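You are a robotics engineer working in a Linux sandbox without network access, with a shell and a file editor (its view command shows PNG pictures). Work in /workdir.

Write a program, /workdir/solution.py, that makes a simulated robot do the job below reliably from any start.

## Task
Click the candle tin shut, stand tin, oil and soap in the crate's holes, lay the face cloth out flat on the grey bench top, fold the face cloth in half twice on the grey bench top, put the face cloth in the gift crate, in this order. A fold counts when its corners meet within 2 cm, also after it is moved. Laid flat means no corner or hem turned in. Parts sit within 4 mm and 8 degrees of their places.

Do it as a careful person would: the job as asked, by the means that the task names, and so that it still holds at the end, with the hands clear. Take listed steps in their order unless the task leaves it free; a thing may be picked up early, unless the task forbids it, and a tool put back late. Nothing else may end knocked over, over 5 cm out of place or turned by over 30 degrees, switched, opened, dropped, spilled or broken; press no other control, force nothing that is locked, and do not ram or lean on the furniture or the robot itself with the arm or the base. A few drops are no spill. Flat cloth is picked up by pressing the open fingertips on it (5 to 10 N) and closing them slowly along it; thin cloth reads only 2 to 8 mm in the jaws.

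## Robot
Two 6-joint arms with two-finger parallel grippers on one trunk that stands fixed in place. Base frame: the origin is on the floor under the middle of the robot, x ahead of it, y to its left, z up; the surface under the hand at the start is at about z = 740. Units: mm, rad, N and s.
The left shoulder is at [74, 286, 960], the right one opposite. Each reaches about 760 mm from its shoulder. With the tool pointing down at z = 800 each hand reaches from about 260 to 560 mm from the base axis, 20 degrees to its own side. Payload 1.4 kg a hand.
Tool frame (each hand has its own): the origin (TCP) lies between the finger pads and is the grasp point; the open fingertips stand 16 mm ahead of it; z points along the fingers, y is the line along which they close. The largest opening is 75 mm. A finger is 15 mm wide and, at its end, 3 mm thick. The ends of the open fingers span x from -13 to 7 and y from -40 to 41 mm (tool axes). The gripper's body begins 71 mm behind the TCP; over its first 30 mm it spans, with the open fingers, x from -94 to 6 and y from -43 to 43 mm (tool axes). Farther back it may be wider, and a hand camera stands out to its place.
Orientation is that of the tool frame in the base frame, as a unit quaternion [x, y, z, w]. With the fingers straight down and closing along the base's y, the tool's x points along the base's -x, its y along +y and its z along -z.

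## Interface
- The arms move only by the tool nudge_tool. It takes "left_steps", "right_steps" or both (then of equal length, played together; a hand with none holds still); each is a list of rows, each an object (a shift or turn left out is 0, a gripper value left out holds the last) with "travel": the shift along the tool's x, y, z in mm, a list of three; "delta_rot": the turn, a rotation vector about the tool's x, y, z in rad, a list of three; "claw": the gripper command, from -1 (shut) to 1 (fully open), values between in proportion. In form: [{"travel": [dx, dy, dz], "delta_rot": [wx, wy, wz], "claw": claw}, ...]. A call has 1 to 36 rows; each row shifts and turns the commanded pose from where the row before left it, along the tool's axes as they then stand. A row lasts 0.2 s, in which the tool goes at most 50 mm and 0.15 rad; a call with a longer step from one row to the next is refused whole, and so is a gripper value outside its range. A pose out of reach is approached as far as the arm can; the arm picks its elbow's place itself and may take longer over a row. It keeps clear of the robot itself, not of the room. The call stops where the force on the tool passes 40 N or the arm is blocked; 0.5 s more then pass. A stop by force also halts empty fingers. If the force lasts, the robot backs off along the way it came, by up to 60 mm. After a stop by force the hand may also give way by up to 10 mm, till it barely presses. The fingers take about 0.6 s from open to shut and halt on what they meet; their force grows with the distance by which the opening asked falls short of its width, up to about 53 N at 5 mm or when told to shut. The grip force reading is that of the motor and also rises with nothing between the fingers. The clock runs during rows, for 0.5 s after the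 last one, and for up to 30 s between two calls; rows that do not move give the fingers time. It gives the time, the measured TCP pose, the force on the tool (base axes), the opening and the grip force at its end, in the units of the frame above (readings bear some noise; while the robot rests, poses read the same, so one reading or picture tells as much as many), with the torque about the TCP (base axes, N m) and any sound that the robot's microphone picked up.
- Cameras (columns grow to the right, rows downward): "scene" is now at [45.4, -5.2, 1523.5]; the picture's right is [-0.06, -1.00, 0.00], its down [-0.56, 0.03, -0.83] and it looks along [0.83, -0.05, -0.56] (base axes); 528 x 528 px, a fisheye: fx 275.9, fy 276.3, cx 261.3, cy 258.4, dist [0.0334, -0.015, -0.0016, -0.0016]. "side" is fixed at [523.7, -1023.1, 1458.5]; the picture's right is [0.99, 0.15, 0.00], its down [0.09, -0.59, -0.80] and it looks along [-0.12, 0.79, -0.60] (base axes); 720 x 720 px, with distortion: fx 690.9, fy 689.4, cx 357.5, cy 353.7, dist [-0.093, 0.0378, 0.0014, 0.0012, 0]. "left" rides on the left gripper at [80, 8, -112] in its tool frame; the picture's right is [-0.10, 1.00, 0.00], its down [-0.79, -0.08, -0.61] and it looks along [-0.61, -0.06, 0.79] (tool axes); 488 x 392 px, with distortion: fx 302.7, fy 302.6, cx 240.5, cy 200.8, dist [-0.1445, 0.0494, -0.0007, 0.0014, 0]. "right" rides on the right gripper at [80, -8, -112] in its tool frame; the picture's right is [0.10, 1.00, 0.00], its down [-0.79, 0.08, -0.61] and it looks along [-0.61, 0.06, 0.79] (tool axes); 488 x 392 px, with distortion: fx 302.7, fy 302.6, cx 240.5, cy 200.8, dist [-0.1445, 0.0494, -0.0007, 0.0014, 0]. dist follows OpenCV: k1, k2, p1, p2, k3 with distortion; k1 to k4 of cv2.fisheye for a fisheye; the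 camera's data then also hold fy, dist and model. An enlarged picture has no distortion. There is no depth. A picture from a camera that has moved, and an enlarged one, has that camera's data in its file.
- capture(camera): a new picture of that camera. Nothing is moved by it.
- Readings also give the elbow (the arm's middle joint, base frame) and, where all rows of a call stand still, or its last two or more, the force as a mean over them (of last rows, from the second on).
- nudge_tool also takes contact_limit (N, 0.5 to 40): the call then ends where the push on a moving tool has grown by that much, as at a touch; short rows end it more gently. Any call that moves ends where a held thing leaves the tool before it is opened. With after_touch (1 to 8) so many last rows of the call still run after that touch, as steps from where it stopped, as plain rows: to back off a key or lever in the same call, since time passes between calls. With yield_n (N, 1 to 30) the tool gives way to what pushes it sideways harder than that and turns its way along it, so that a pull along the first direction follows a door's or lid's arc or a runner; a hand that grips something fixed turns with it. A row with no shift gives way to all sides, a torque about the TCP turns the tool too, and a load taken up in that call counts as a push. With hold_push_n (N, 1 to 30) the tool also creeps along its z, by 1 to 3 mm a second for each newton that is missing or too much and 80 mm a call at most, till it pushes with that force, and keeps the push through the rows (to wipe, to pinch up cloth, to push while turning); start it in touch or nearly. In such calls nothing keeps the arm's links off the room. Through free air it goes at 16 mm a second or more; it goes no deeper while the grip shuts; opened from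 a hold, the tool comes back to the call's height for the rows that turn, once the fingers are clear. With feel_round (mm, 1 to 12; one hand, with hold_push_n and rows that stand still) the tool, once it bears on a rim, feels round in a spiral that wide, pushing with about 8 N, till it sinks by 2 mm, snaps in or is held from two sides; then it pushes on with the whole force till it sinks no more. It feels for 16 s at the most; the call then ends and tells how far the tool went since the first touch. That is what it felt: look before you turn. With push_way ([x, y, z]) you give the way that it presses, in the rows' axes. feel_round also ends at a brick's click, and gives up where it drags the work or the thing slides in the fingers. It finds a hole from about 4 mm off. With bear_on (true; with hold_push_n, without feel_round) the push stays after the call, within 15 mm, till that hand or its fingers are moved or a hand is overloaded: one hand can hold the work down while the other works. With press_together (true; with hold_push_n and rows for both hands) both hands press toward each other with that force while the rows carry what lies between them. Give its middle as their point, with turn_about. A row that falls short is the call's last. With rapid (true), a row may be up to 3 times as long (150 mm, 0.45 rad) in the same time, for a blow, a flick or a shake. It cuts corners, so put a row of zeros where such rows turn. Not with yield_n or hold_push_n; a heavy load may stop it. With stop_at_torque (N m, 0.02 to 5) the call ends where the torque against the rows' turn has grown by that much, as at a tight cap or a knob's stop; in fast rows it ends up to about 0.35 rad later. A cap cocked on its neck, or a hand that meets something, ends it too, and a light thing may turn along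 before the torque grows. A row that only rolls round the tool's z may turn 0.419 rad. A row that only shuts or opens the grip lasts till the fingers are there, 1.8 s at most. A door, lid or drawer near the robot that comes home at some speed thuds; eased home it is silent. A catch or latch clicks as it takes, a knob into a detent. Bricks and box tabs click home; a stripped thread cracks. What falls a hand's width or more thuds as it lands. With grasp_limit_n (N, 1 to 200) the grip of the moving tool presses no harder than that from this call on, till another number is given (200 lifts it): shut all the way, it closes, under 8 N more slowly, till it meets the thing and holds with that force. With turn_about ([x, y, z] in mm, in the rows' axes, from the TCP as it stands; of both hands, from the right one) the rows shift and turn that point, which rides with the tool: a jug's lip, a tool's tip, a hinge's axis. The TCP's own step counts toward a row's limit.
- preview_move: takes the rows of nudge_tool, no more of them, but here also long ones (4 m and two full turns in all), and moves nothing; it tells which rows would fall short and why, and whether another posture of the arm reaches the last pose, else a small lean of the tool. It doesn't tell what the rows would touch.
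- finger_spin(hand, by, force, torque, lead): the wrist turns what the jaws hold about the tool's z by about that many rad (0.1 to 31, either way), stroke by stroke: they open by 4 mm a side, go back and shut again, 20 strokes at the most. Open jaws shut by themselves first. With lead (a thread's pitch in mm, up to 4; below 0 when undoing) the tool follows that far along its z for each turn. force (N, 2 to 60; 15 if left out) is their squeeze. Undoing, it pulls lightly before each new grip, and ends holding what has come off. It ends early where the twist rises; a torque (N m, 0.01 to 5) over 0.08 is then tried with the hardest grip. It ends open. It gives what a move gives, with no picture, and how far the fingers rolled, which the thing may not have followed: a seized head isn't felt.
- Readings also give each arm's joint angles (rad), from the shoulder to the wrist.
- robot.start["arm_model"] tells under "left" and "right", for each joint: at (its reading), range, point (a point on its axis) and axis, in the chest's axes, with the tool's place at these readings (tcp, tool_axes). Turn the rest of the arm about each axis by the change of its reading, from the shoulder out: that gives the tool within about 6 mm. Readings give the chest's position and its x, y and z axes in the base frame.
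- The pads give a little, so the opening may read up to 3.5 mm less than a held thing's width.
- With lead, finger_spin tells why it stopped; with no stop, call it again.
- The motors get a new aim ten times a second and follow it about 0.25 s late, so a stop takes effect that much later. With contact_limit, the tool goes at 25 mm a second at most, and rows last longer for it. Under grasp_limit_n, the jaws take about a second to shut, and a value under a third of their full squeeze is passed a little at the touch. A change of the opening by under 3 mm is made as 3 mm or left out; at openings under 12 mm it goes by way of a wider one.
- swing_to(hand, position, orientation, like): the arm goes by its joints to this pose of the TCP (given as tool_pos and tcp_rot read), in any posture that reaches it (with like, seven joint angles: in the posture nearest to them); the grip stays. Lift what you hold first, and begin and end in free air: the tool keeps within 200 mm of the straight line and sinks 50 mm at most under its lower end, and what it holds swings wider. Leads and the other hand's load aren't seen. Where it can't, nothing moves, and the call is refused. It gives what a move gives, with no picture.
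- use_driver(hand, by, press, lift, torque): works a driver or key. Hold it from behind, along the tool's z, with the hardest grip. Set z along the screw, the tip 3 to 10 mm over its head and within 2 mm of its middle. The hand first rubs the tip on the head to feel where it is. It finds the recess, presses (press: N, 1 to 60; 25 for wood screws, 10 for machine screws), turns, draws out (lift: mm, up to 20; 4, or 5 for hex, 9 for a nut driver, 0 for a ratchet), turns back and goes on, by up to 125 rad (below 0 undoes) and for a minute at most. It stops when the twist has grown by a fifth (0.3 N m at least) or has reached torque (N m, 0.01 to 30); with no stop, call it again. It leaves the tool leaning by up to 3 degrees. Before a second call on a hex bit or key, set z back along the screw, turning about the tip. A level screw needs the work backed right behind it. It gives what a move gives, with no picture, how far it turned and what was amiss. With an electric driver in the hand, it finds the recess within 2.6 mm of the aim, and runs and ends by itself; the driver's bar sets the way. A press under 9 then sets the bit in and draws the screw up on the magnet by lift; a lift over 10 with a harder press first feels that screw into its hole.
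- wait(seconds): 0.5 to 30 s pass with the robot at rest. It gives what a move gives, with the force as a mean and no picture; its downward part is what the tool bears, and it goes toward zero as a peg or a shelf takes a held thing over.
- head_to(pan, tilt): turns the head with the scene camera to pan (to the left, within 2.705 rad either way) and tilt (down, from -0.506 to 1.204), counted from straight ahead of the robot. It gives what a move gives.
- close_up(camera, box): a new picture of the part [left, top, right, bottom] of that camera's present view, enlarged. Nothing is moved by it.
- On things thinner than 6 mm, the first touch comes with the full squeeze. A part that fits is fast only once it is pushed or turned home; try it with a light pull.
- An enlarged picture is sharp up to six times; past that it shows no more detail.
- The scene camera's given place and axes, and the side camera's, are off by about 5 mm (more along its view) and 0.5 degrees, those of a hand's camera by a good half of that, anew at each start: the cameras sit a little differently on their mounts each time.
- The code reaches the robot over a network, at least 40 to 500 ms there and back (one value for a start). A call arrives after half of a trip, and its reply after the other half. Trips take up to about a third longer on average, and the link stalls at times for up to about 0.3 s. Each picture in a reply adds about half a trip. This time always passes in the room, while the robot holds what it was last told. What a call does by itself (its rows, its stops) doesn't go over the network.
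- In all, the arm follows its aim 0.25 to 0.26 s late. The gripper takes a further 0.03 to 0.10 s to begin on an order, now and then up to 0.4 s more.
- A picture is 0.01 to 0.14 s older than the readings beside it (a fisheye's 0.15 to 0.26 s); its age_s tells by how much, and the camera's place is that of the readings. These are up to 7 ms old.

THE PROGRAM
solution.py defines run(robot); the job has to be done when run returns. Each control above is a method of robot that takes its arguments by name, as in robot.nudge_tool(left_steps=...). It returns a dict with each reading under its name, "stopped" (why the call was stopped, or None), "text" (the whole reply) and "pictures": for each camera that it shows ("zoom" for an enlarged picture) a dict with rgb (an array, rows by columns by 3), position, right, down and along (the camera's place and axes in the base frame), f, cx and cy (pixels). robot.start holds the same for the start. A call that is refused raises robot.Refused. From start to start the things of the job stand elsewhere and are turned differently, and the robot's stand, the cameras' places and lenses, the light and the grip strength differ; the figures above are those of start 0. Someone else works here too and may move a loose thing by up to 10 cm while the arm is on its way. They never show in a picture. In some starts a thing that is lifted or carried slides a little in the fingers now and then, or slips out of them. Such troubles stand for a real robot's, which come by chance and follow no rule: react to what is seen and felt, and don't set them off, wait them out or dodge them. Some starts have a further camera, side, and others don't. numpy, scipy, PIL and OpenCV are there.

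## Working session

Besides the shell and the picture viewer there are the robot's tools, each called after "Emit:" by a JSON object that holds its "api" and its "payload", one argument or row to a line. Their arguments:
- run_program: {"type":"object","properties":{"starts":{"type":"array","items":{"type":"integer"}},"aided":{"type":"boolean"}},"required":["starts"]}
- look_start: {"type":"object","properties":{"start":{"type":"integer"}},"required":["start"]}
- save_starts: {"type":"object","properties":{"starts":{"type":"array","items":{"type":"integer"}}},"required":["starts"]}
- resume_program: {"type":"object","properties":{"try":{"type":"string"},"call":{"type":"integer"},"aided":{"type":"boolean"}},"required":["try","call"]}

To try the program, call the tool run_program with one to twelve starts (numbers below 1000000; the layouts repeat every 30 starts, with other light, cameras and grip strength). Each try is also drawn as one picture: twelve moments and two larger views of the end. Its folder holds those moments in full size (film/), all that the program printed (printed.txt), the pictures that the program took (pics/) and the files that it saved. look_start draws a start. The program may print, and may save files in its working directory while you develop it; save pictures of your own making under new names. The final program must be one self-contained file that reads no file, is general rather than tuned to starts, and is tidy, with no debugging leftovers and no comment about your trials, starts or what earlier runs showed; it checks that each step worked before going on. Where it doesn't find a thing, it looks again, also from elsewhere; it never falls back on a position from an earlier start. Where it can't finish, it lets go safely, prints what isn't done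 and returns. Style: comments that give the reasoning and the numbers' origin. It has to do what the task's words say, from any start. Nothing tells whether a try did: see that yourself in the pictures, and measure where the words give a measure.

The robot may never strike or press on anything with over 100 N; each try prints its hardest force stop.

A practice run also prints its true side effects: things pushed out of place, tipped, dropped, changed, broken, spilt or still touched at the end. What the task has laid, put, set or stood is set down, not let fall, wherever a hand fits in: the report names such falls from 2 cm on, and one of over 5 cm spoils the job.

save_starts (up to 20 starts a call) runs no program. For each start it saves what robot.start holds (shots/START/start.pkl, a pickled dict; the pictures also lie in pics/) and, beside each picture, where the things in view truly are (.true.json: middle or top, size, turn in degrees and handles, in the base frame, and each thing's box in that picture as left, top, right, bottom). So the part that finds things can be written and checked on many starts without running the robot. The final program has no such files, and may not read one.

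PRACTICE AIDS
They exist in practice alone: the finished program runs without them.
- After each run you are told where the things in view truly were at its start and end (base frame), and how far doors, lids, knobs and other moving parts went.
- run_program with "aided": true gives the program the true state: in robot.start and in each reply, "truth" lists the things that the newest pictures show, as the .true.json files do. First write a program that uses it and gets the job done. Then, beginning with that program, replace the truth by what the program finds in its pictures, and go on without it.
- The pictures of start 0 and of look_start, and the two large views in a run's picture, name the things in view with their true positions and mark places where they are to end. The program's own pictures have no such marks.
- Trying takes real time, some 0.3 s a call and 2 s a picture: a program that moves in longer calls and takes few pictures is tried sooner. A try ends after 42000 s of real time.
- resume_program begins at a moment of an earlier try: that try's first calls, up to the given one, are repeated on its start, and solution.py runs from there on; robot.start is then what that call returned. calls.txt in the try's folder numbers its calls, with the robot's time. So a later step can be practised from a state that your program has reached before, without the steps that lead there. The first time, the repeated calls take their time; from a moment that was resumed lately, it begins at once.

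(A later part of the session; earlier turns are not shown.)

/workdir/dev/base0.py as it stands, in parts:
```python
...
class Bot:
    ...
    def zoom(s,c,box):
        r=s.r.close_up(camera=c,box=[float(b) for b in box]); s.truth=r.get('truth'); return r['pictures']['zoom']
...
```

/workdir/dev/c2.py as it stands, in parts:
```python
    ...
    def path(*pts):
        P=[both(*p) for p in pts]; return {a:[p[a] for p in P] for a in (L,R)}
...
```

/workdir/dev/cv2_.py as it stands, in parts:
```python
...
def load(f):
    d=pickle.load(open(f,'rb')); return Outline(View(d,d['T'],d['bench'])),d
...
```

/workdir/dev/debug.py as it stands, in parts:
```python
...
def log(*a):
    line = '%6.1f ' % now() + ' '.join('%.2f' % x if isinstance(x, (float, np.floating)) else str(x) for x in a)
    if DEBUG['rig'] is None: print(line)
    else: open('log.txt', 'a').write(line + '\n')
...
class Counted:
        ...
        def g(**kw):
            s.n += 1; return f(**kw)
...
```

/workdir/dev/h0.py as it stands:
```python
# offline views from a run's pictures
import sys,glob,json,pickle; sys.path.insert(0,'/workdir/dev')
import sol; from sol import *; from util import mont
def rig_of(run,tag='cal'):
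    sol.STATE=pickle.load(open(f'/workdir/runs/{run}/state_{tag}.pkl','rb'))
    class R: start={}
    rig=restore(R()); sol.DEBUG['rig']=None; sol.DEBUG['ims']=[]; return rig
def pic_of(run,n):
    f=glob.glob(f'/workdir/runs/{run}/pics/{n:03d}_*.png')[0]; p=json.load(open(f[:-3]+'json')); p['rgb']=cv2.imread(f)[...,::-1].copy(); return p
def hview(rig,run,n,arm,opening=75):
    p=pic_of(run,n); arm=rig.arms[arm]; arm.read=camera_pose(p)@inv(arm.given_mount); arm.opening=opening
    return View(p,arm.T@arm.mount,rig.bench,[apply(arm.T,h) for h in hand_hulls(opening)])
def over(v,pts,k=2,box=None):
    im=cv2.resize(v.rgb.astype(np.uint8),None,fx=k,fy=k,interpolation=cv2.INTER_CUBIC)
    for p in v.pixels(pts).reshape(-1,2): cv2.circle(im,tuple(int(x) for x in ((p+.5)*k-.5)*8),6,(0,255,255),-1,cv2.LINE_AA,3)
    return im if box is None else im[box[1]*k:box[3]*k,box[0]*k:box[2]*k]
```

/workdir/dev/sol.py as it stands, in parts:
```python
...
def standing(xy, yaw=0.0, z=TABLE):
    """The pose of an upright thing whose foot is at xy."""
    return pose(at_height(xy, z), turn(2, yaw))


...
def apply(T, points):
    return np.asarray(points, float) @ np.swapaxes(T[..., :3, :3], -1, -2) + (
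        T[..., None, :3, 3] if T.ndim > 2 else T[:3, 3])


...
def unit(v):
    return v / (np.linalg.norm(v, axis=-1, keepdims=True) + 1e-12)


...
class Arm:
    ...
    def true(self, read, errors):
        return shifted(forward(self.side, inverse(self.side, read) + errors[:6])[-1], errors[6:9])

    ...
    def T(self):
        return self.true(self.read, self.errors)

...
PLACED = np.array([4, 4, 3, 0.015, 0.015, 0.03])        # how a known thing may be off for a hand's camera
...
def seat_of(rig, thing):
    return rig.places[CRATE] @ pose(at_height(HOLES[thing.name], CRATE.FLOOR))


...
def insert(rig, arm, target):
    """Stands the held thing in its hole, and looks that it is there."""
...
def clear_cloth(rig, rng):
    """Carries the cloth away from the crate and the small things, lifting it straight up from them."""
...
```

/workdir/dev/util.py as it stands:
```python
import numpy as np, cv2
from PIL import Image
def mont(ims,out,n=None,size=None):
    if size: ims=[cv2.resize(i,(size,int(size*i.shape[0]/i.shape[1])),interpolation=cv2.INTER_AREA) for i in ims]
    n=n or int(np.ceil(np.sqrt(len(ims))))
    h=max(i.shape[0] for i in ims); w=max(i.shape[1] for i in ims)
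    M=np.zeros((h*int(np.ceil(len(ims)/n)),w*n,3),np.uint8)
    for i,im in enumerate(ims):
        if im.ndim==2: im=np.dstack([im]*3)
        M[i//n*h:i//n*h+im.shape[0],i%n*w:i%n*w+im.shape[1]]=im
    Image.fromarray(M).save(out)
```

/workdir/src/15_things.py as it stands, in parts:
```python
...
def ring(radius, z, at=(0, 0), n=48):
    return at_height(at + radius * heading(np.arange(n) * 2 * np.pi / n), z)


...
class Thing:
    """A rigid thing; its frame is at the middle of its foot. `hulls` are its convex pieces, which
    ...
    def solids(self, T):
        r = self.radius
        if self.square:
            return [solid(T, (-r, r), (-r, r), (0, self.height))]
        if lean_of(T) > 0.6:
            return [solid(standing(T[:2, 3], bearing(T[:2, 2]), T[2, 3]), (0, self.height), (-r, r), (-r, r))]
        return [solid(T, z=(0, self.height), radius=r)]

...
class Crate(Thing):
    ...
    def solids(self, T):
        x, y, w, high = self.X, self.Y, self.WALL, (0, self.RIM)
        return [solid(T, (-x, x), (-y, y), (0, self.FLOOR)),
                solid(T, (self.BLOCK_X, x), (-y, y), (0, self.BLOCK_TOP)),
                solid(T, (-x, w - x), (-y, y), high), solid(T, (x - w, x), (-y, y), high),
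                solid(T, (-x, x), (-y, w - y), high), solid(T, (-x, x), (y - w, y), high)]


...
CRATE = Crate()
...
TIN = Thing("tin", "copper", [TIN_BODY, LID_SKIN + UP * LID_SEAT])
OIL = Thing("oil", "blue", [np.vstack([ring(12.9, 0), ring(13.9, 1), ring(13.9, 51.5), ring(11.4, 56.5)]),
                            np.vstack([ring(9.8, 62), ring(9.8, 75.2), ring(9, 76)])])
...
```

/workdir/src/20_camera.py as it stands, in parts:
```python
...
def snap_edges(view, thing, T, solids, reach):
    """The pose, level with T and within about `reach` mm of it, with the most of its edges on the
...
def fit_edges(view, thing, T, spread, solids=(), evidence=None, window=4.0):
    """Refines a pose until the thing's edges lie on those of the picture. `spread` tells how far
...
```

```bash
cd /workdir; cat > dev/lg.sh <<'E'
# lg.sh RUN [extra grep -v pattern]: the log after the first checkpoint
for d in /workdir/runs/$1_start*; do echo "== $d $(head -c 300 $d/printed.txt)"; awk '/CHECKPOINT/{f=1} f' $d/log.txt | grep -v "stop: stopped in row . (.* hand): the force on the tool changed\| crate \[${2:+\|$2}" | cut -c1-${W:-170}; done
E
bash dev/lg.sh 029
```

```text
== /workdir/runs/029_start0 
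  74.2 CHECKPOINT cal call 48
  75.7 transfer lid right [ 402.5 -330.7  758.5] [-0.3  0.  -0. ] -> [350.6 -75.  758.5] [37.8  0.   0. ] 0.04
  80.8 locate lid [ 399.1 -331.2  741. ] [-1.3  0. ] score 1.11 share 0.68
  88.1 gripped lid 55.30 off [ 1.1  0.9 -0.9] [-0.2  0.3  0. ]
  89.8 hold lid 0.69 shift [ 0.6 -0.   1.1] lean 0.50 [0.1 0.1 0.3]
  93.5 hold lid 0.71 shift [ 0.1 -0.4 -0.7] lean 0.24 [0.1 0.1 0.3]
  99.8 lowered lid [ 0.4 -0.1  2.1] [ 0.1 -0.3  0.2] 
 109.1 trouble no hand can move the open tin
 115.7 CLOTH area 0.30 sides [259.  91. 186.  94.] true 0.32 [104. 166. 237.  29.] 803.00
 115.7 carry [('left', [135.0, 0.0])] [593.3  96.6 740. ] [-99.2   0. ] -> [444.8 -53.9 740. ] [84.9  0. ] 1.62 rows 69
 130.5 pinch 0 36.00 left [596.3  89.2 758.9] [38.1 34.8 -2.9] off [10.7 -2.4  2.6] w 3.90 [-1.9  0.3  8.6]
 158.6 transfer lid right [349.5 -77.  759.6] [52.5 17.2  0. ] -> [501.  -85.2 799.6] [-45.1  17.2  -0. ] 0.36
 165.1 locate lid [351.1 -74.3 742.8] [37.1  0. ] score 1.10 share 0.71
 172.1 gripped lid 54.70 off [ 1.4  0.5 -0.1] [-0.6 -0.4  3.1]
 173.8 hold lid 0.67 shift [-0.1 -0.1 -1. ] lean 0.46 [0.2 0.2 0.2]
 178.4 hold lid 0.90 shift [-0.2  0.6  0.3] lean 0.58 [0.2 0.1 0.2]
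 178.4 locate open tin [501.3 -87.  741.5] [-0.9  0. ] score 1.05 share 0.46
 178.4 seat open tin 0.75 shift [-1.4 -0.2  1.5] [-0.8  0. ]
 186.8 lowered lid [-0.4 -0.   1.8] [-1.1 -0.2  0.2] 
 204.4 locate tin [500.4 -85.5 742.8] [0.3 0. ] score 1.03 share 0.52
 211.8 pressed 14 [ 0.1 -0.5 -2.7] [-2.   2.4 14.7] 
 214.8 pressed 22 [-0.3 -0.5 -5.4] [-5.   1.1 22.7] snap
 224.6 transfer tin right [497.1 -81.2 793.8] [-45.1  43.   -0. ] -> [ 707.4 -287.   798.8] [-8. 43.  0.] 1.00
 230.8 locate tin [501.5 -86.9 742.2] [0. 0.] score 1.08 share 0.58
 238.1 gripped tin 54.90 off [-0.2  0.6 -1. ] [-1.3 -1.  -0.9]
 239.8 hold tin 0.67 shift [0.2 0.3 0.1] lean 1.49 [0.1 0.1 0.1]
 243.3 hold tin 0.62 shift [ 0.2  0.1 -0.9] lean 0.48 [0.2 0.1 0.1]
 243.3 seat crate 0.87 shift [0.2 1.4 2. ] [-0.   0.3]
 251.2 lowered tin [-0.4 -0.2 14.2] [-3.7 -0.8 -0.6] snap
 253.2 pushed {} [ 1.9  0.2 -1.3] [-2.3 -0.6  5.3] None snap
 256.7 seated tin 0.75 [-0.5  1.4  1.8] 0.48
 263.4 transfer oil right [ 425.4 -228.   791.1] [-0.1 48.1  0. ] -> [ 715.3 -355.6  796.1] [ 7.  48.1  0. ] 0.84
 268.6 locate oil [ 440.  -227.2  738.5] [1.8 0. ] score 0.95 share 0.35
 277.2 gripped oil 26.50 off [ 1.3 -0.8 -0.8] [-0.5  0.7  0. ]
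 279.1 hold oil 0.46 shift [-6.2 -0.3  3.8] lean 1.07 [0.2 0.  0. ]
 282.9 hold oil 0.59 shift [-0.   0.   0.4] lean 0.93 [0.2 0.  0. ]
 282.9 seat crate 0.88 shift [0.1 1.6 2.1] [0.3 0.5]
 290.8 lowered oil [-0.8 -0.9  5.6] [ 3.3  0.1 -1. ] snap
 292.9 pushed {} [ 1.5 -0.5 -2. ] [-6.5 -0.9  8.4] None snap
 297.7 seated oil 0.68 [ 7.1 -2.9  0.2] 1.36
 297.7 trouble the oil is not seen standing in its hole
 297.7 TIMEOUT
== /workdir/runs/029_start13 
  84.7 CHECKPOINT cal call 55
  86.2 trouble no hand can move the open tin
  92.7 CLOTH area 0.31 sides [234. 125. 160. 114.] true 0.28 [107. 148. 231.  27.] 809.00
  92.7 carry [('left', [180.0, 0.0])] [411.1 -21.2 740. ] [45.9  0. ] -> [458.6 356.9 740. ] [-90.7   0. ] 0.80 rows 69
 108.4 pinch 0 36.00 left [414.  -19.6 757.1] [-134.2   -1.3   -0.6] off [3.  1.9 1.1] w 4.00 [-2.4  1.4  7.5]
 139.7 trouble no hand can move the open tin
 146.1 CLOTH area 0.53 sides [178. 309.  56. 359.] true 0.51 [267. 138. 158. 249.] 774.00
 146.1 carry [('left', [180.0, 0.0])] [442.3 -10.8 740. ] [89.6  0. ] -> [458.6 356.9 740. ] [-90.7   0. ] 0.80 rows 63
 165.1 pinch 0 36.00 left [442.8  -8.9 756.9] [-90.4  -1.2  -0.1] off [0.5 2.2 0.9] w 4.20 [-1.7 -0.7 11. ]
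 191.8 transfer lid right [ 367.4 -204.5  759.6] [ 0.8 24.1 -0. ] -> [512.2  14.7 799.6] [ 2.4 24.1  0. ] 0.42
 197.1 locate lid [ 367.  -203.6  741.9] [1.7 0. ] score 1.12 share 0.75
 204.3 gripped lid 55.40 off [ 0.7 -0.4 -0. ] [0.2 0.4 0.3]
 206.1 hold lid 0.87 shift [-1.  -0.1 -0. ] lean 0.66 [0.2 0.1 0.2]
 209.4 hold lid 0.91 shift [-0.4  0.3  0.2] lean 0.39 [0.2 0.1 0.2]
 209.4 locate open tin [515.7  12.7 741.9] [0.6 0. ] score 1.12 share 0.54
 209.4 seat open tin 0.83 shift [ 0.2 -2.1  1.9] [-1.8  0. ]
 216.6 lowered lid [ 1.6  0.7 11.6] [-2.8 -1.2  0.5] 
 218.6 pushed {} [-0.  -0.1  5. ] [-0.6  0.6  9.2] None 
 235.8 pushed {'feel_round': 4} [-2.3  0.5 -0.5] [-2.6 -2.   8.4] None 
 239.0 TIMEOUT
== /workdir/runs/029_start24 
  52.8 CHECKPOINT cal call 49
  53.9 transfer lid right [ 669.  -263.4  758.9] [ 0.3 37.2 -0. ] -> [323.4  26.8 798.9] [16.4 37.2 -0. ] 0.65
  59.0 locate lid [ 671.9 -267.6  738.6] [0.1 0. ] score 1.09 share 0.78
  64.1 gripped lid 55.20 off [-0.9 -0.2 -1.3] [ 0.5 -1.  -0.2]
  65.5 hold lid 0.95 shift [-0.3  0.1 -0. ] lean 0.39 [0.3 0.1 0.1]
  69.0 hold lid 0.80 shift [-0.   0.2  0.2] lean 0.36 [0.4 0.1 0.2]
  69.0 locate open tin [327.5  32.1 741.8] [2.7 0. ] score 1.00 share 0.68
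  69.0 seat open tin 0.84 shift [-2.   3.6  1.8] [1.3 0. ]
  74.2 lowered lid [1.5 1.6 9.5] [ 0.3 -1.  -0.8] 
  76.0 pushed {} [3.5 0.7 5.5] [-1.5 -1.7  6.8] None 
  92.8 pushed {'feel_round': 4} [ 3.6 -4.2  2.6] [0.3 1.1 8.4] None 
  94.8    stop:  ['right hand out of reach, approached as far as the arm can'] 238.27684255846532
 100.8 locate tin [361.2 -20.  740. ] [1. 0.] score 1.01 share 0.28
 100.8 locate tin [332.4 -11.8 767.7] [-12.4  90.   -3.2] score 1.02 share 0.19
 106.8 locate tin [350.7 -21.  750.8] [-0.9  0. ] score 1.00 share 0.33
 113.0 pressed 14 [-0.3 -0.7 -5.3] [ 1.4  1.6 14.8] 
 115.6 pressed 22 [-0.7 -0.8 -6.6] [ 2.5  2.3 22.9] 
 118.2 pressed 30 [ -2.5   1.3 -10.4] [ 3.6  4.2 28.7] 
 119.6 trouble the lid did not click
 130.1 locate lid [596.1  65.5 740. ] [0. 0.] score 0.18
 132.8 locate lid [358.   43.7 740. ] [0. 0.] score 0.34
 143.2 locate lid [345.1 -54.9 740. ] [0. 0.] score 0.32
 158.5 CLOTH area 0.29 sides [ 95. 254.  94. 192.] true 0.30 [ 99. 158. 229.  20.] 808.00
 158.5 carry [('left', [180.0, 0.0])] [475.2 -22.7 740. ] [93.4  0. ] -> [434.2  -7.3 740. ] [103.   0.] 0.44 rows 67
 171.5 pinch 0 36.00 left [477.2 -20.6 758.3] [-86.9   6.5   0.6] off [2.2 0.3 1.7] w 3.90 [ 2.  -1.4 10.2]
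 216.7 locate lid [ 520.2 -330.2  740. ] [0. 0.] score 0.18
 225.1 locate lid [359.3  40.3 740. ] [0. 0.] score 0.32
 240.1 CLOTH area 0.48 sides [  4. 424.   5. 423.] true 0.48 [234. 209. 223. 242.] 766.00
 240.1 carry [('left', [135.0, 0.0])] [265.  325.8 740. ] [-45.7   0. ] -> [434.2  -7.3 740. ] [103.   0.] 0.82 rows 67
 248.0 pinch 0 36.00 left [267.3 323.2 763.2] [89.5 -0.7 -0.2] off [ 2.4 -2.8  7.2] w 6.90 [ 1.2  4.4 11.7]
 271.5 TIMEOUT
== /workdir/runs/029_start3 
  59.8 CHECKPOINT cal call 48
  61.0 transfer lid right [ 300.5 -268.6  758.5] [ 0.3  0.  -0. ] -> [ 261.5 -358.   798.5] [27.4  0.  -0. ] 0.00
  65.2 locate lid [ 296.  -268.2  741.7] [-1.  0.] score 1.13 share 0.75
  71.1 gripped lid 55.00 off [ 0.5  0.5 -0.5] [-0.8 -0.3  3.1]
  72.7 hold lid 0.78 shift [-0.5  0.4 -0.6] lean 0.08 [0.1 0.1 0.3]
  75.0 hold lid 0.87 shift [ 0.3 -0.1  0. ] lean 0.87 [0.2 0.1 0.3]
  75.0 locate open tin [ 259.3 -357.4  739.2] [-3.1  0. ] score 1.02 share 0.50
  75.0 seat open tin 0.76 shift [-2.2  0.6 -0.8] [-0.5  0. ]
  81.2 lowered lid [0.6 0.6 8.2] [ 0.1  1.2 -1.6] 
  83.1 pushed {} [0.3 0.4 6.8] [ 0.7  0.5 10.8] None 
 100.0 pushed {'feel_round': 4} [ 3.4 -1.9  2.1] [-5.  -0.6  8.4] None 
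 111.9 locate tin [ 261.3 -361.4  743.7] [-2.9  0. ] score 1.09 share 0.61
 121.3 transfer tin right [ 261.5 -358.   794. ] [27.4  0.  -0. ] -> [ 415. -303.  799.] [88.1  0.   0. ] 0.05
 126.3 locate tin [ 261.7 -361.1  742.2] [-0.1  0. ] score 1.09 share 0.61
 132.6 gripped tin 55.40 off [-1.1 -0.  -1.2] [1.5 0.3 0.9]
 134.1 hold tin 0.65 shift [ 0.5  0.2 -1.2] lean 0.58 [0.1 0.1 0.2]
 137.1 hold tin 0.79 shift [ 0.3 -0.3  0.3] lean 1.18 [0.1 0.1 0.2]
 137.1 seat crate 0.95 shift [-4.1  3.  -1.4] [0.2 0.5]
 144.5    stop: stopped in row 10 (right hand): the force on the tool changed by as much as was asked; the [] 471.37221973143505
 144.5 lowered tin [-0.1 -1.5  1.5] [ 0.   1.4 -0.5] snap
 147.3 seated tin 0.72 [0.8 0.  2.9] 0.79
 154.2 transfer oil right [ 233.8 -285.3  792. ] [60.6  0.  -0. ] -> [ 463.9 -257.1  797. ] [-76.9   0.    0. ] 0.00
 160.0 locate oil [ 230.7 -282.4  738.9] [0.5 0. ] score 0.75 share 0.49
 167.3 gripped oil 26.90 off [ 0.1 -0.  -0.2] [0.6 0.1 0.4]
 168.8 hold oil 0.67 shift [4.6 5.7 2.9] lean 8.20 [0.5 0.3 0.8]
 173.7 hold oil 0.65 shift [ 0.2 -1.   0.6] lean 1.35 [0.4 0.2 0.8]
 173.7 seat crate 0.92 shift [-3.9 -0.7 -1.4] [-0.1  0.7]
 180.0 lowered oil [ 0.   0.4 16.9] [-2.3 -1.2  2.2] snap
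 182.0 pushed {} [ 0.2  0.7 16. ] [-0.1 -2.6  9.1] None snap
 198.9 pushed {'feel_round': 4} [ 0.5  0.9 15.4] [ 1.3 -1.4  7.9] None snap
 215.8 pushed {'feel_round': 7} [ 1.7 -2.2 15.7] [-0.1 -0.7  7.4] None snap
 221.7 hold oil 0.69 shift [ 0.  -0.1  0.8] lean 0.22 [0.4 0.2 0.8]
 226.9 lowered oil [-0.  -0.5  3.3] [1.  1.3 1.8] snap
 230.4 trouble the oil did not go into its place
 236.2 transfer oil right [ 233.9 -285.8  792. ] [-89.2   0.    0. ] -> [ 464.3 -256.2  797. ] [-77.   0.   0.] 0.00
 239.5 locate oil [ 230.7 -297.8  737.6] [-89.9   0. ] score 0.91 share 0.32
 246.8 gripped oil 26.60 off [ 0.7 -0.6 -1.2] [-1.1  0.2 -0.3]
 248.4 hold oil 0.63 shift [-0.1  3.4  4.3] lean 0.91 [0.3 0.2 0.6]
 250.9 hold oil 0.70 shift [ 0.5 -0.1  0. ] lean 0.63 [0.4 0.2 0.6]
 250.9 seat crate 0.93 shift [-3.7  0.4 -1.6] [0.1 0.7]
 258.1 lowered oil [0.8 0.  0.5] [-1.7 -0.1  1.6] snap
 261.6 seated oil 0.72 [ 1.1 -1.7 -0.5] 0.84
 266.4 transfer soap right [ 278.2 -484.8  776.5] [31.1  0.   0. ] -> [ 507.4 -215.9  781.5] [-47.   0.   0.] 0.34
 271.3 locate soap [ 274.7 -485.2  741. ] [30.9  0. ] score 1.14 share 0.90
 277.9 gripped soap 33.30 off [-1.1  0.9 -0.8] [-0.2 -0.4  0.7]
 279.5 hold soap 0.83 shift [-0.7  0.  -0.9] lean 0.85 [0.1 0.1 0.2]
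 283.1 hold soap 0.69 shift [-0.2  0.1  0. ] lean 0.46 [0.2 0.1 0.3]
 283.1 seat crate 0.91 shift [-2.8  0.3 -1.7] [-0.   0.1]
 289.0 lowered soap [-0.3 -0.  17.8] [3.2 0.9 2.5] snap
 291.0 pushed {} [-0.4  0.1 16.5] [-1.1 -0.6  8.2] None snap
 307.9 pushed {'feel_round': 4} [-0.5 -1.2 16.5] [-2.4  0.5  9.2] None snap
 324.8 pushed {'feel_round': 7} [ 3.5 -4.1 17. ] [2.2 2.5 9.3] None snap
 330.9 hold soap 0.84 shift [ 0.6  0.3 -0.3] lean 1.11 [0.2 0.1 0.2]
 336.3 lowered soap [-0.1 -1.2  0.5] [-1.1  0.5  0.4] snap
 339.4 trouble the soap did not go into its place
 339.4 TIMEOUT
```

```bash
cd /workdir
python3 - <<'E'
import sys,glob; sys.path.insert(0,'dev')
from util import *
def pick(run,pats): return [f for f in sorted(glob.glob(f'runs/{run}/dbg/*.jpg')) if any(p in f for p in pats)]
for r in ('029_start0','029_start3'): print([f.split('/')[-1][:-4] for f in pick(r,['oil','soap'])])
E
ls runs/029_start3/dbg | sed -n 45,120p | tr '\n' ' '
```

```text
['016_oil', '017_oil', '018_soap', '055_oil', '056_oil', '057_oil', '058_oil', '059_oil', '060_oil', '061_oil', '063_oil']
['016_oil', '017_oil', '018_soap', '044_oil', '045_oil', '046_oil', '047_oil', '048_oil', '049_oil', '050_oil', '052_oil', '053_oil', '054_oil', '056_oil', '057_oil', '058_oil', '059_oil', '060_oil', '061_oil', '062_oil', '064_oil', '066_soap', '067_soap', '068_soap', '069_soap', '070_soap', '071_soap', '072_soap', '074_soap', '075_soap', '076_soap']
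045_oil.jpg 046_oil.jpg 047_oil.jpg 048_oil.jpg 049_oil.jpg 050_oil.jpg 051_crate.jpg 052_oil.jpg 053_oil.jpg 054_oil.jpg 055_crate.jpg 056_oil.jpg 057_oil.jpg 058_oil.jpg 059_oil.jpg 060_oil.jpg 061_oil.jpg 062_oil.jpg 063_crate.jpg 064_oil.jpg 065_crate.jpg 066_soap.jpg 067_soap.jpg 068_soap.jpg 069_soap.jpg 070_soap.jpg 071_soap.jpg 072_soap.jpg 073_crate.jpg 074_soap.jpg 075_soap.jpg 076_soap.jpg 
```

```bash
cd /workdir; python3 - <<'E'
import sys,glob; sys.path.insert(0,'dev')
from util import *
F=[glob.glob('runs/029_start3/dbg/%03d_*.jpg'%n)[0] for n in (44,45,46,49,51,56,58,66,70,73)]+[glob.glob('runs/029_start0/dbg/%03d_*.jpg'%n)[0] for n in (55,63)]
mont([cv2.imread(f)[...,::-1] for f in F],'dev/m1.png',4,400)
E
```

```text
(no output)
```

View /workdir/dev/m1.png

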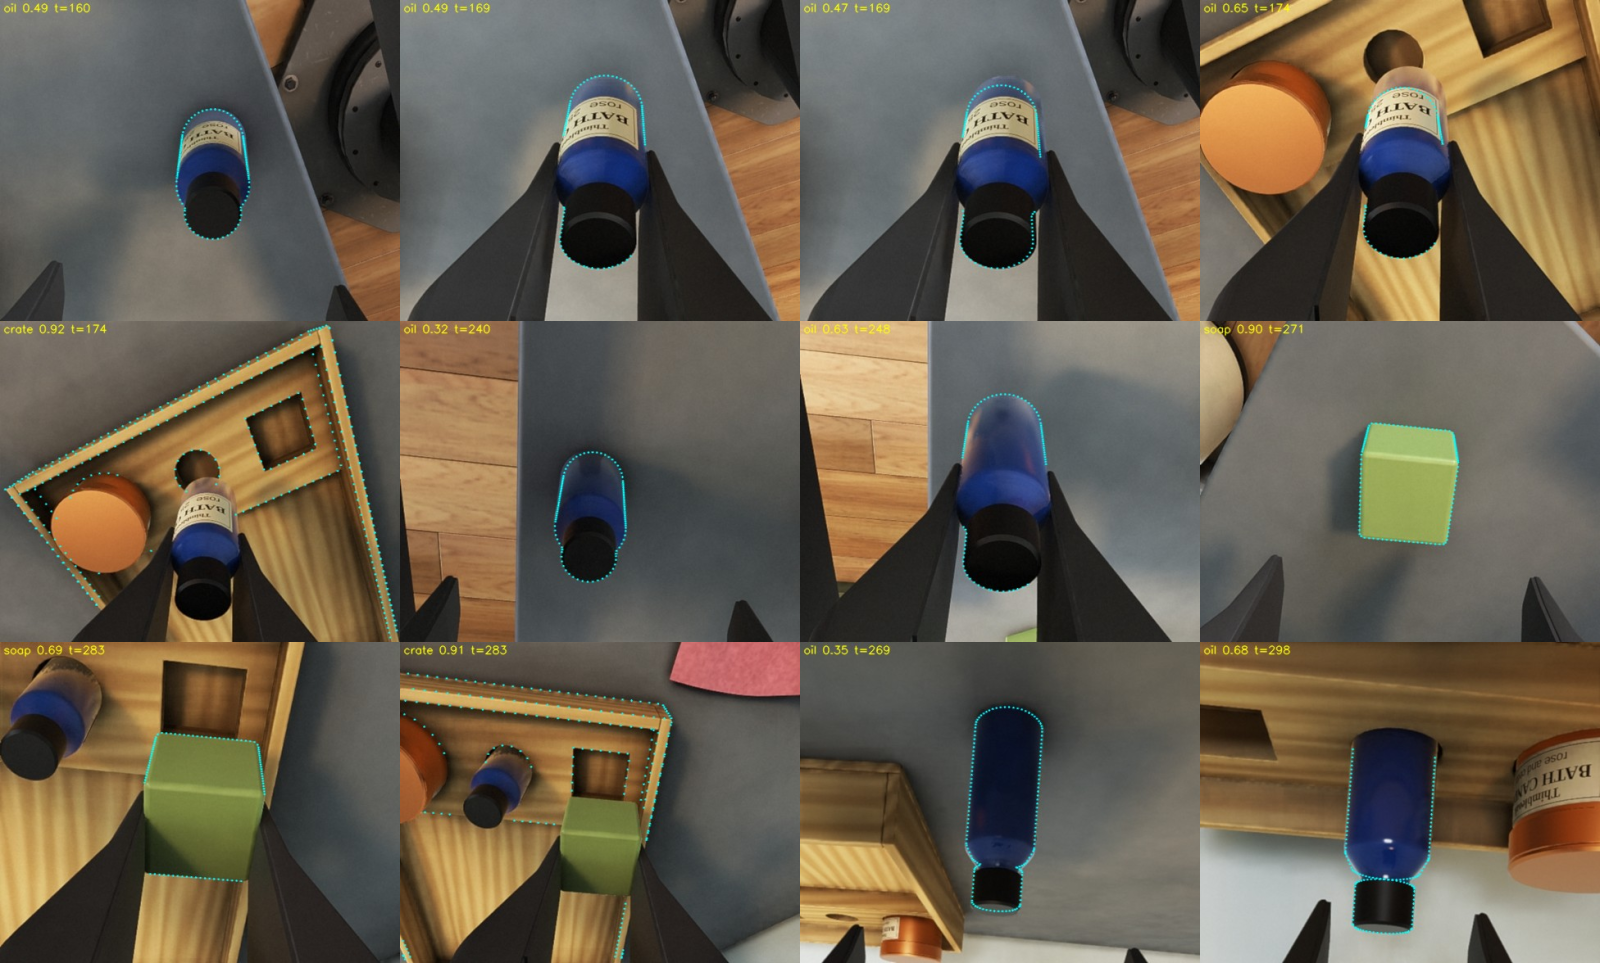

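```bash
cd /workdir; ls runs/029_start3/pics | tail -14 | tr '\n' ' '; ls runs/029_start3/film | tr '\n' ' '; python3 - <<'E'
import sys,glob; sys.path.insert(0,'dev')
from util import *
F=[glob.glob('runs/029_start3/dbg/%03d_*.jpg'%n)[0] for n in (70,73)]
ims=[cv2.resize(cv2.imread(f)[20:340,90:400,::-1],None,fx=2.5,fy=2.5,interpolation=cv2.INTER_CUBIC) for f in F]
mont(ims,'dev/m1.png',2)
E
```

```text
181_zoom.json 181_zoom.png 182_scene.json 182_scene.png 184_zoom.json 184_zoom.png 190_zoom.json 190_zoom.png 193_zoom.json 193_zoom.png 194_zoom.json 194_zoom.png 206_zoom.json 206_zoom.png 00_0s.png 01_14s.png 02_36s.png 03_56s.png 04_68s.png 05_107s.png 06_122s.png 07_153s.png 08_174s.png 09_237s.png 10_267s.png 11_340s.png 
```

View /workdir/dev/m1.png

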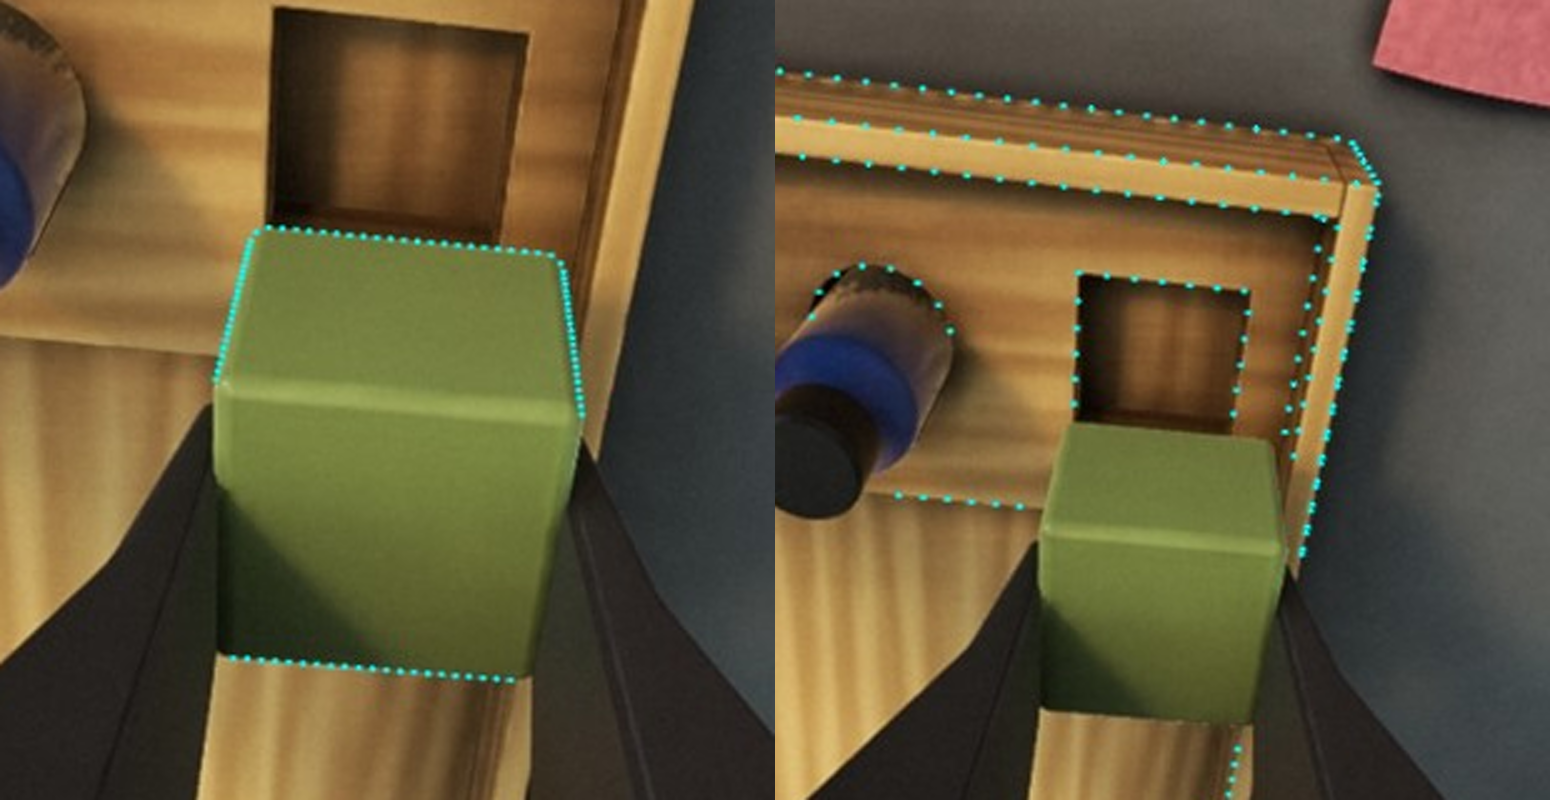

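```bash
cd /workdir && python3 - <<'E'
import sys; sys.path.insert(0,'/workdir/dev')
from h0 import *
run='029_start0'; print([int(f.split('/')[-1][:3]) for f in sorted(glob.glob(f'runs/{run}/pics/*zoom.png')) if cv2.imread(f).shape[0]==392][-7:])
print([t for t in json.load(open('shots/0/pics/000_scene.true.json')) if 'oil' in t['name']] if os.path.exists('shots/0/pics/000_scene.true.json') else glob.glob('shots/0/*/*'))
N=[int(f.split('/')[-1][:3]) for f in sorted(glob.glob(f'runs/{run}/pics/*zoom.png')) if cv2.imread(f).shape[0]==392][-5:]
ims=[]
for n,box in ((N[0],(190,60,330,350)),(N[1],(170,0,340,350)),(N[4],(165,80,310,380))):
    im=pic_of(run,n)['rgb'][box[1]:box[3],box[0]:box[2]]; im=np.uint8(255*(im/255.)**0.6)
    ims.append(cv2.resize(im,None,fx=3,fy=3,interpolation=cv2.INTER_CUBIC))
mont(ims,'dev/m1.png',3)
E
```

```text
[156, 165, 171, 178, 180, 181, 190]Traceback (most recent call last):
  File "<stdin>", line 4, in <module>
TypeError: string indices must be integers, not 'str'
```

View /workdir/dev/m1.png

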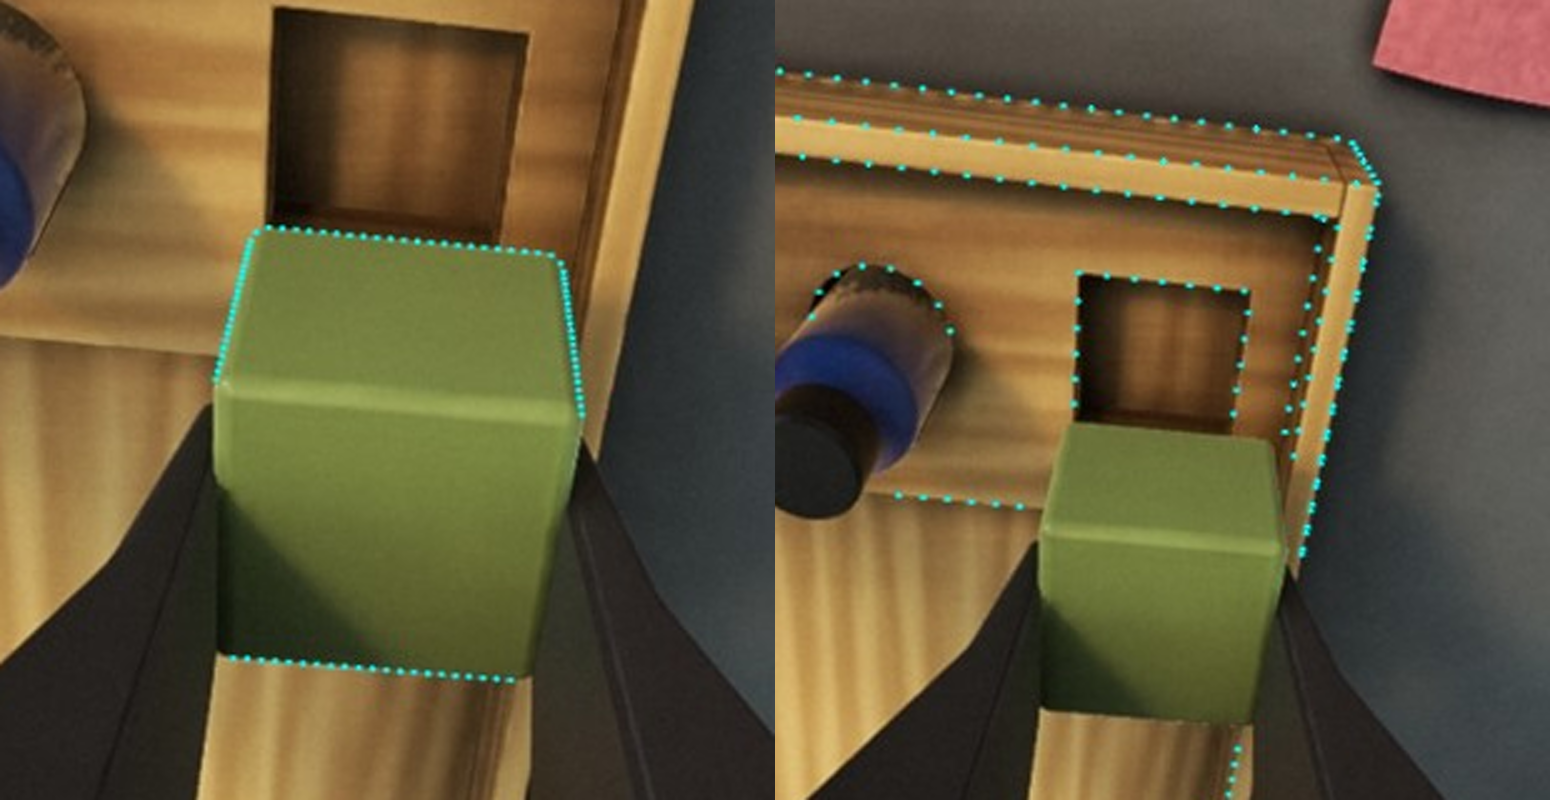

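```bash
cd /workdir && grep -o '"name": "bath oil[^}]*}' shots/0/pics/000_scene.true.json | cut -c1-400; python3 - <<'E'
import sys; sys.path.insert(0,'/workdir/dev')
from h0 import *
run='029_start0'; ims=[]
for n,box in ((171,(190,60,330,350)),(178,(170,0,340,350)),(190,(165,80,310,380))):
    im=pic_of(run,n)['rgb'][box[1]:box[3],box[0]:box[2]]; im=np.uint8(255*(im/255.)**0.6)
    ims.append(cv2.resize(im,None,fx=3,fy=3,interpolation=cv2.INTER_CUBIC))
mont(ims,'dev/m1.png',3)
E
```

```text
"name": "bath oil bottle", "centre": [429.0, -222.0, 778.0], "size": [28.0, 28.0, 76.0], "yaw": 119.0, "tilt": 0, "foot_top_z": [740.0, 816.0], "box": [319, 383, 332, 401]}
```

View /workdir/dev/m1.png

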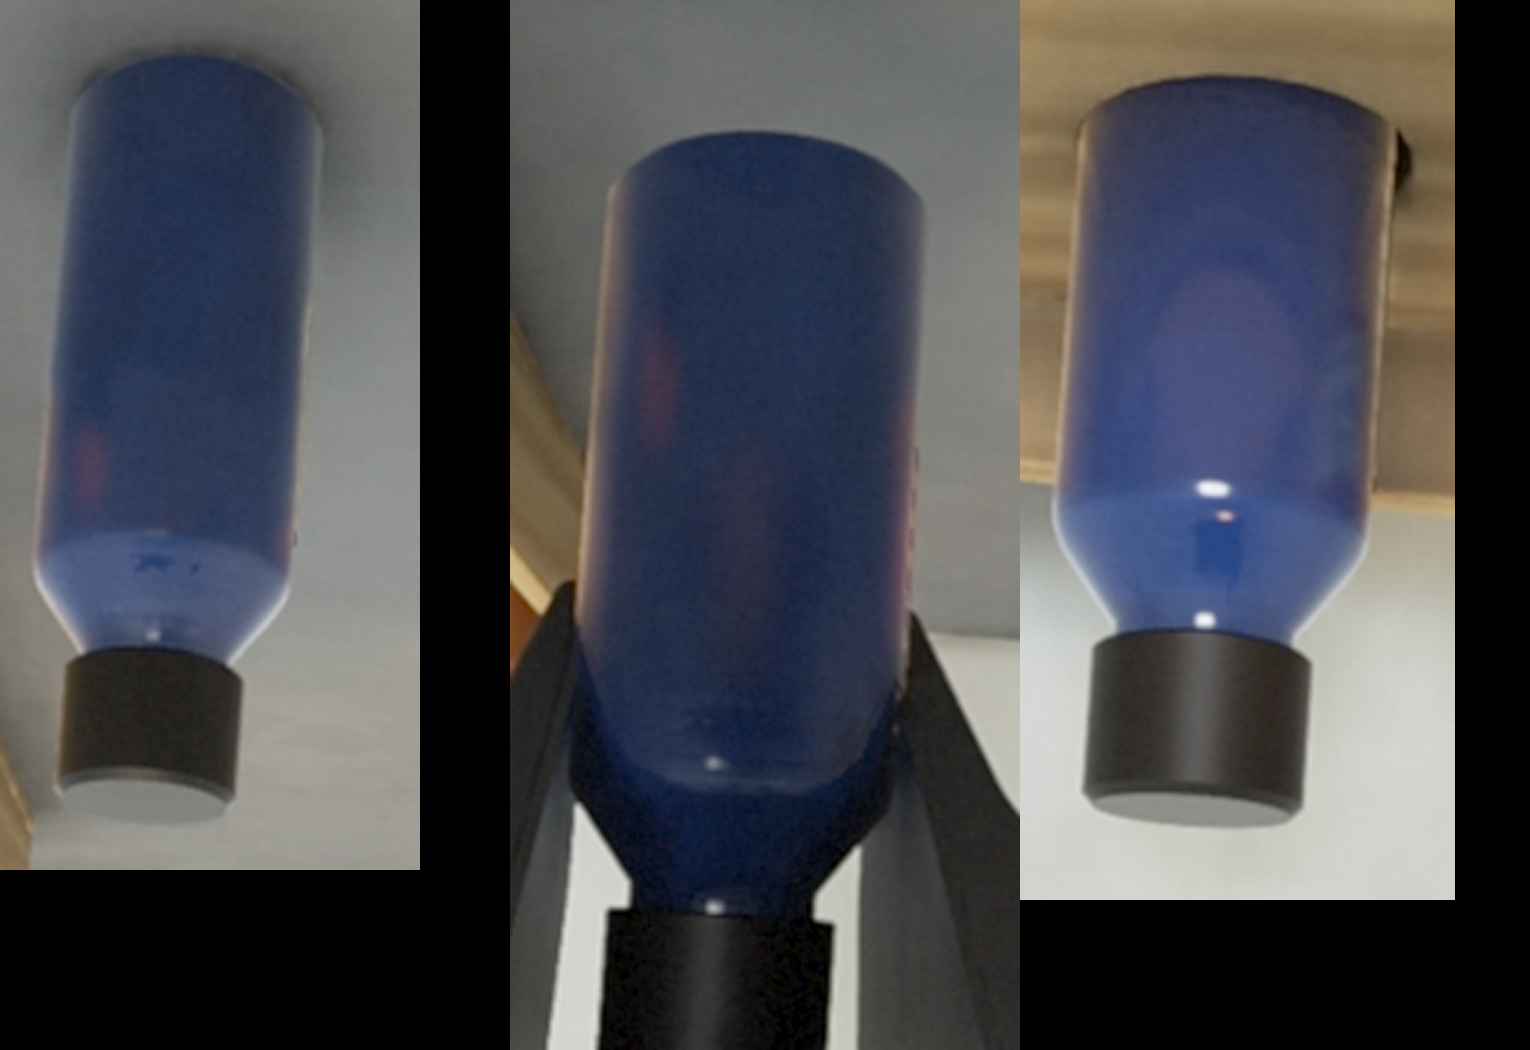

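```bash
cd /workdir && python3 - <<'E'
import sys; sys.path.insert(0,'/workdir/dev')
from h0 import *
def hand_zooms(run): return [int(f.split('/')[-1][:3]) for f in sorted(glob.glob(f'runs/{run}/pics/*zoom.png')) if cv2.imread(f).shape[0]==392]
print(hand_zooms('029_start3')[-10:]); ims=[]
def mk(rb,rc,h): return Thing('oil','blue',[np.vstack([ring(rb-1,0),ring(rb,1),ring(rb,51),ring(8.3,60)]),np.vstack([ring(rc,62),ring(rc,h-.9),ring(rc-.9,h)])])
for run,n in (('029_start0',190),('029_start3',hand_zooms('029_start3')[-6]),('029_start3',194)):
    rig=rig_of(run); v=hview(rig,run,n,1,35); k=rig.places[CRATE]
    others=OIL.solids(seat_of(rig,OIL))+TIN.solids(seat_of(rig,TIN))
    f=fit_edges(v,CRATE,snap_edges(v,CRATE,k,others,8),PLACED,others,None,4); rig.places[CRATE]=f.T; S=seat_of(rig,OIL); print(run,n,'crate',round(f.share,2),(f.T-k)[:3,3],np.sqrt(np.diag(f.covariance))[:3])
    ray=unit(apply(S,OIL.middle)-v.eye)
    for rb,rc,h in ((13.9,9.8,76),(13.6,9.6,76),(13.4,9.5,76),(13.9,9.5,76),(13.2,9.4,76)):
        th=mk(rb,rc,h); g=fit_edges(v,th,S,PLACED*(1,1,1,1,1,0),CRATE.solids(f.T),None,4); d=(g.T-S)[:3,3]
        print('   ',rb,rc,h,'share %.2f'%g.share,d,'depth %.1f'%(d@ray))
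run='029_start0'; rig=rig_of(run); v=hview(rig,run,171,1,75)
for rb,rc,h in ((13.9,9.8,76),(13.6,9.6,76),(13.4,9.5,76),(13.2,9.4,76)):
    th=mk(rb,rc,h); g=fit_edges(v,th,standing((436,-227)),(15,15,4,0,0,0),(),None,4); print(rb,rc,round(g.share,2),g.T[:3,3])
E
```

```text
[160, 166, 169, 170, 177, 184, 190, 193, 194, 206]
029_start0 190 crate 0.74 [ 1.5 -0.4  1.7] [0.5 0.6 0.4]
    13.9 9.8 76 share 0.74 [ 6.2  0.  -0.4] depth 6.0
    13.6 9.6 76 share 0.76 [ 3.  -0.5  0.1] depth 2.7
    13.4 9.5 76 share 0.76 [ 0.7 -0.9  0.5] depth 0.4
    13.9 9.5 76 share 0.65 [2.7 0.  0.2] depth 2.5
    13.2 9.4 76 share 0.72 [-1.8 -1.2  0.9] depth -2.2
029_start3 177 crate 0.89 [-3.3 -0.2 -1. ] [0.1 0.2 0.3]
    13.9 9.8 76 share 0.71 [ 0.9 -0.2 -0.8] depth 0.9
    13.6 9.6 76 share 0.69 [0.4 1.1 2.6] depth -2.8
    13.4 9.5 76 share 0.69 [0.1 1.7 4.6] depth -4.9
    13.9 9.5 76 share 0.67 [ 0.8  0.3 -0. ] depth 0.0
    13.2 9.4 76 share 0.67 [-0.2  2.5  6.5] depth -7.0
029_start3 194 crate 0.84 [-2.7  1.1 -1.4] [0.1 0.1 0.3]
    13.9 9.8 76 share 0.75 [ 0.8 -0.4 -0.5] depth 0.7
    13.6 9.6 76 share 0.74 [0.6 0.8 1.6] depth -1.7
    13.4 9.5 76 share 0.64 [0.5 1.3 2.7] depth -2.9
    13.9 9.5 76 share 0.77 [0.8 0.3 0.9] depth -0.9
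    13.2 9.4 76 share 0.68 [0.  1.7 3.4] depth -3.8
13.9 9.8 0.38 [ 441.4 -227.1  739.4]
13.6 9.6 0.38 [ 437.1 -227.4  740.9]
13.4 9.5 0.39 [ 433.8 -227.5  742. ]
13.2 9.4 0.4 [ 432.  -227.6  742.8]
```

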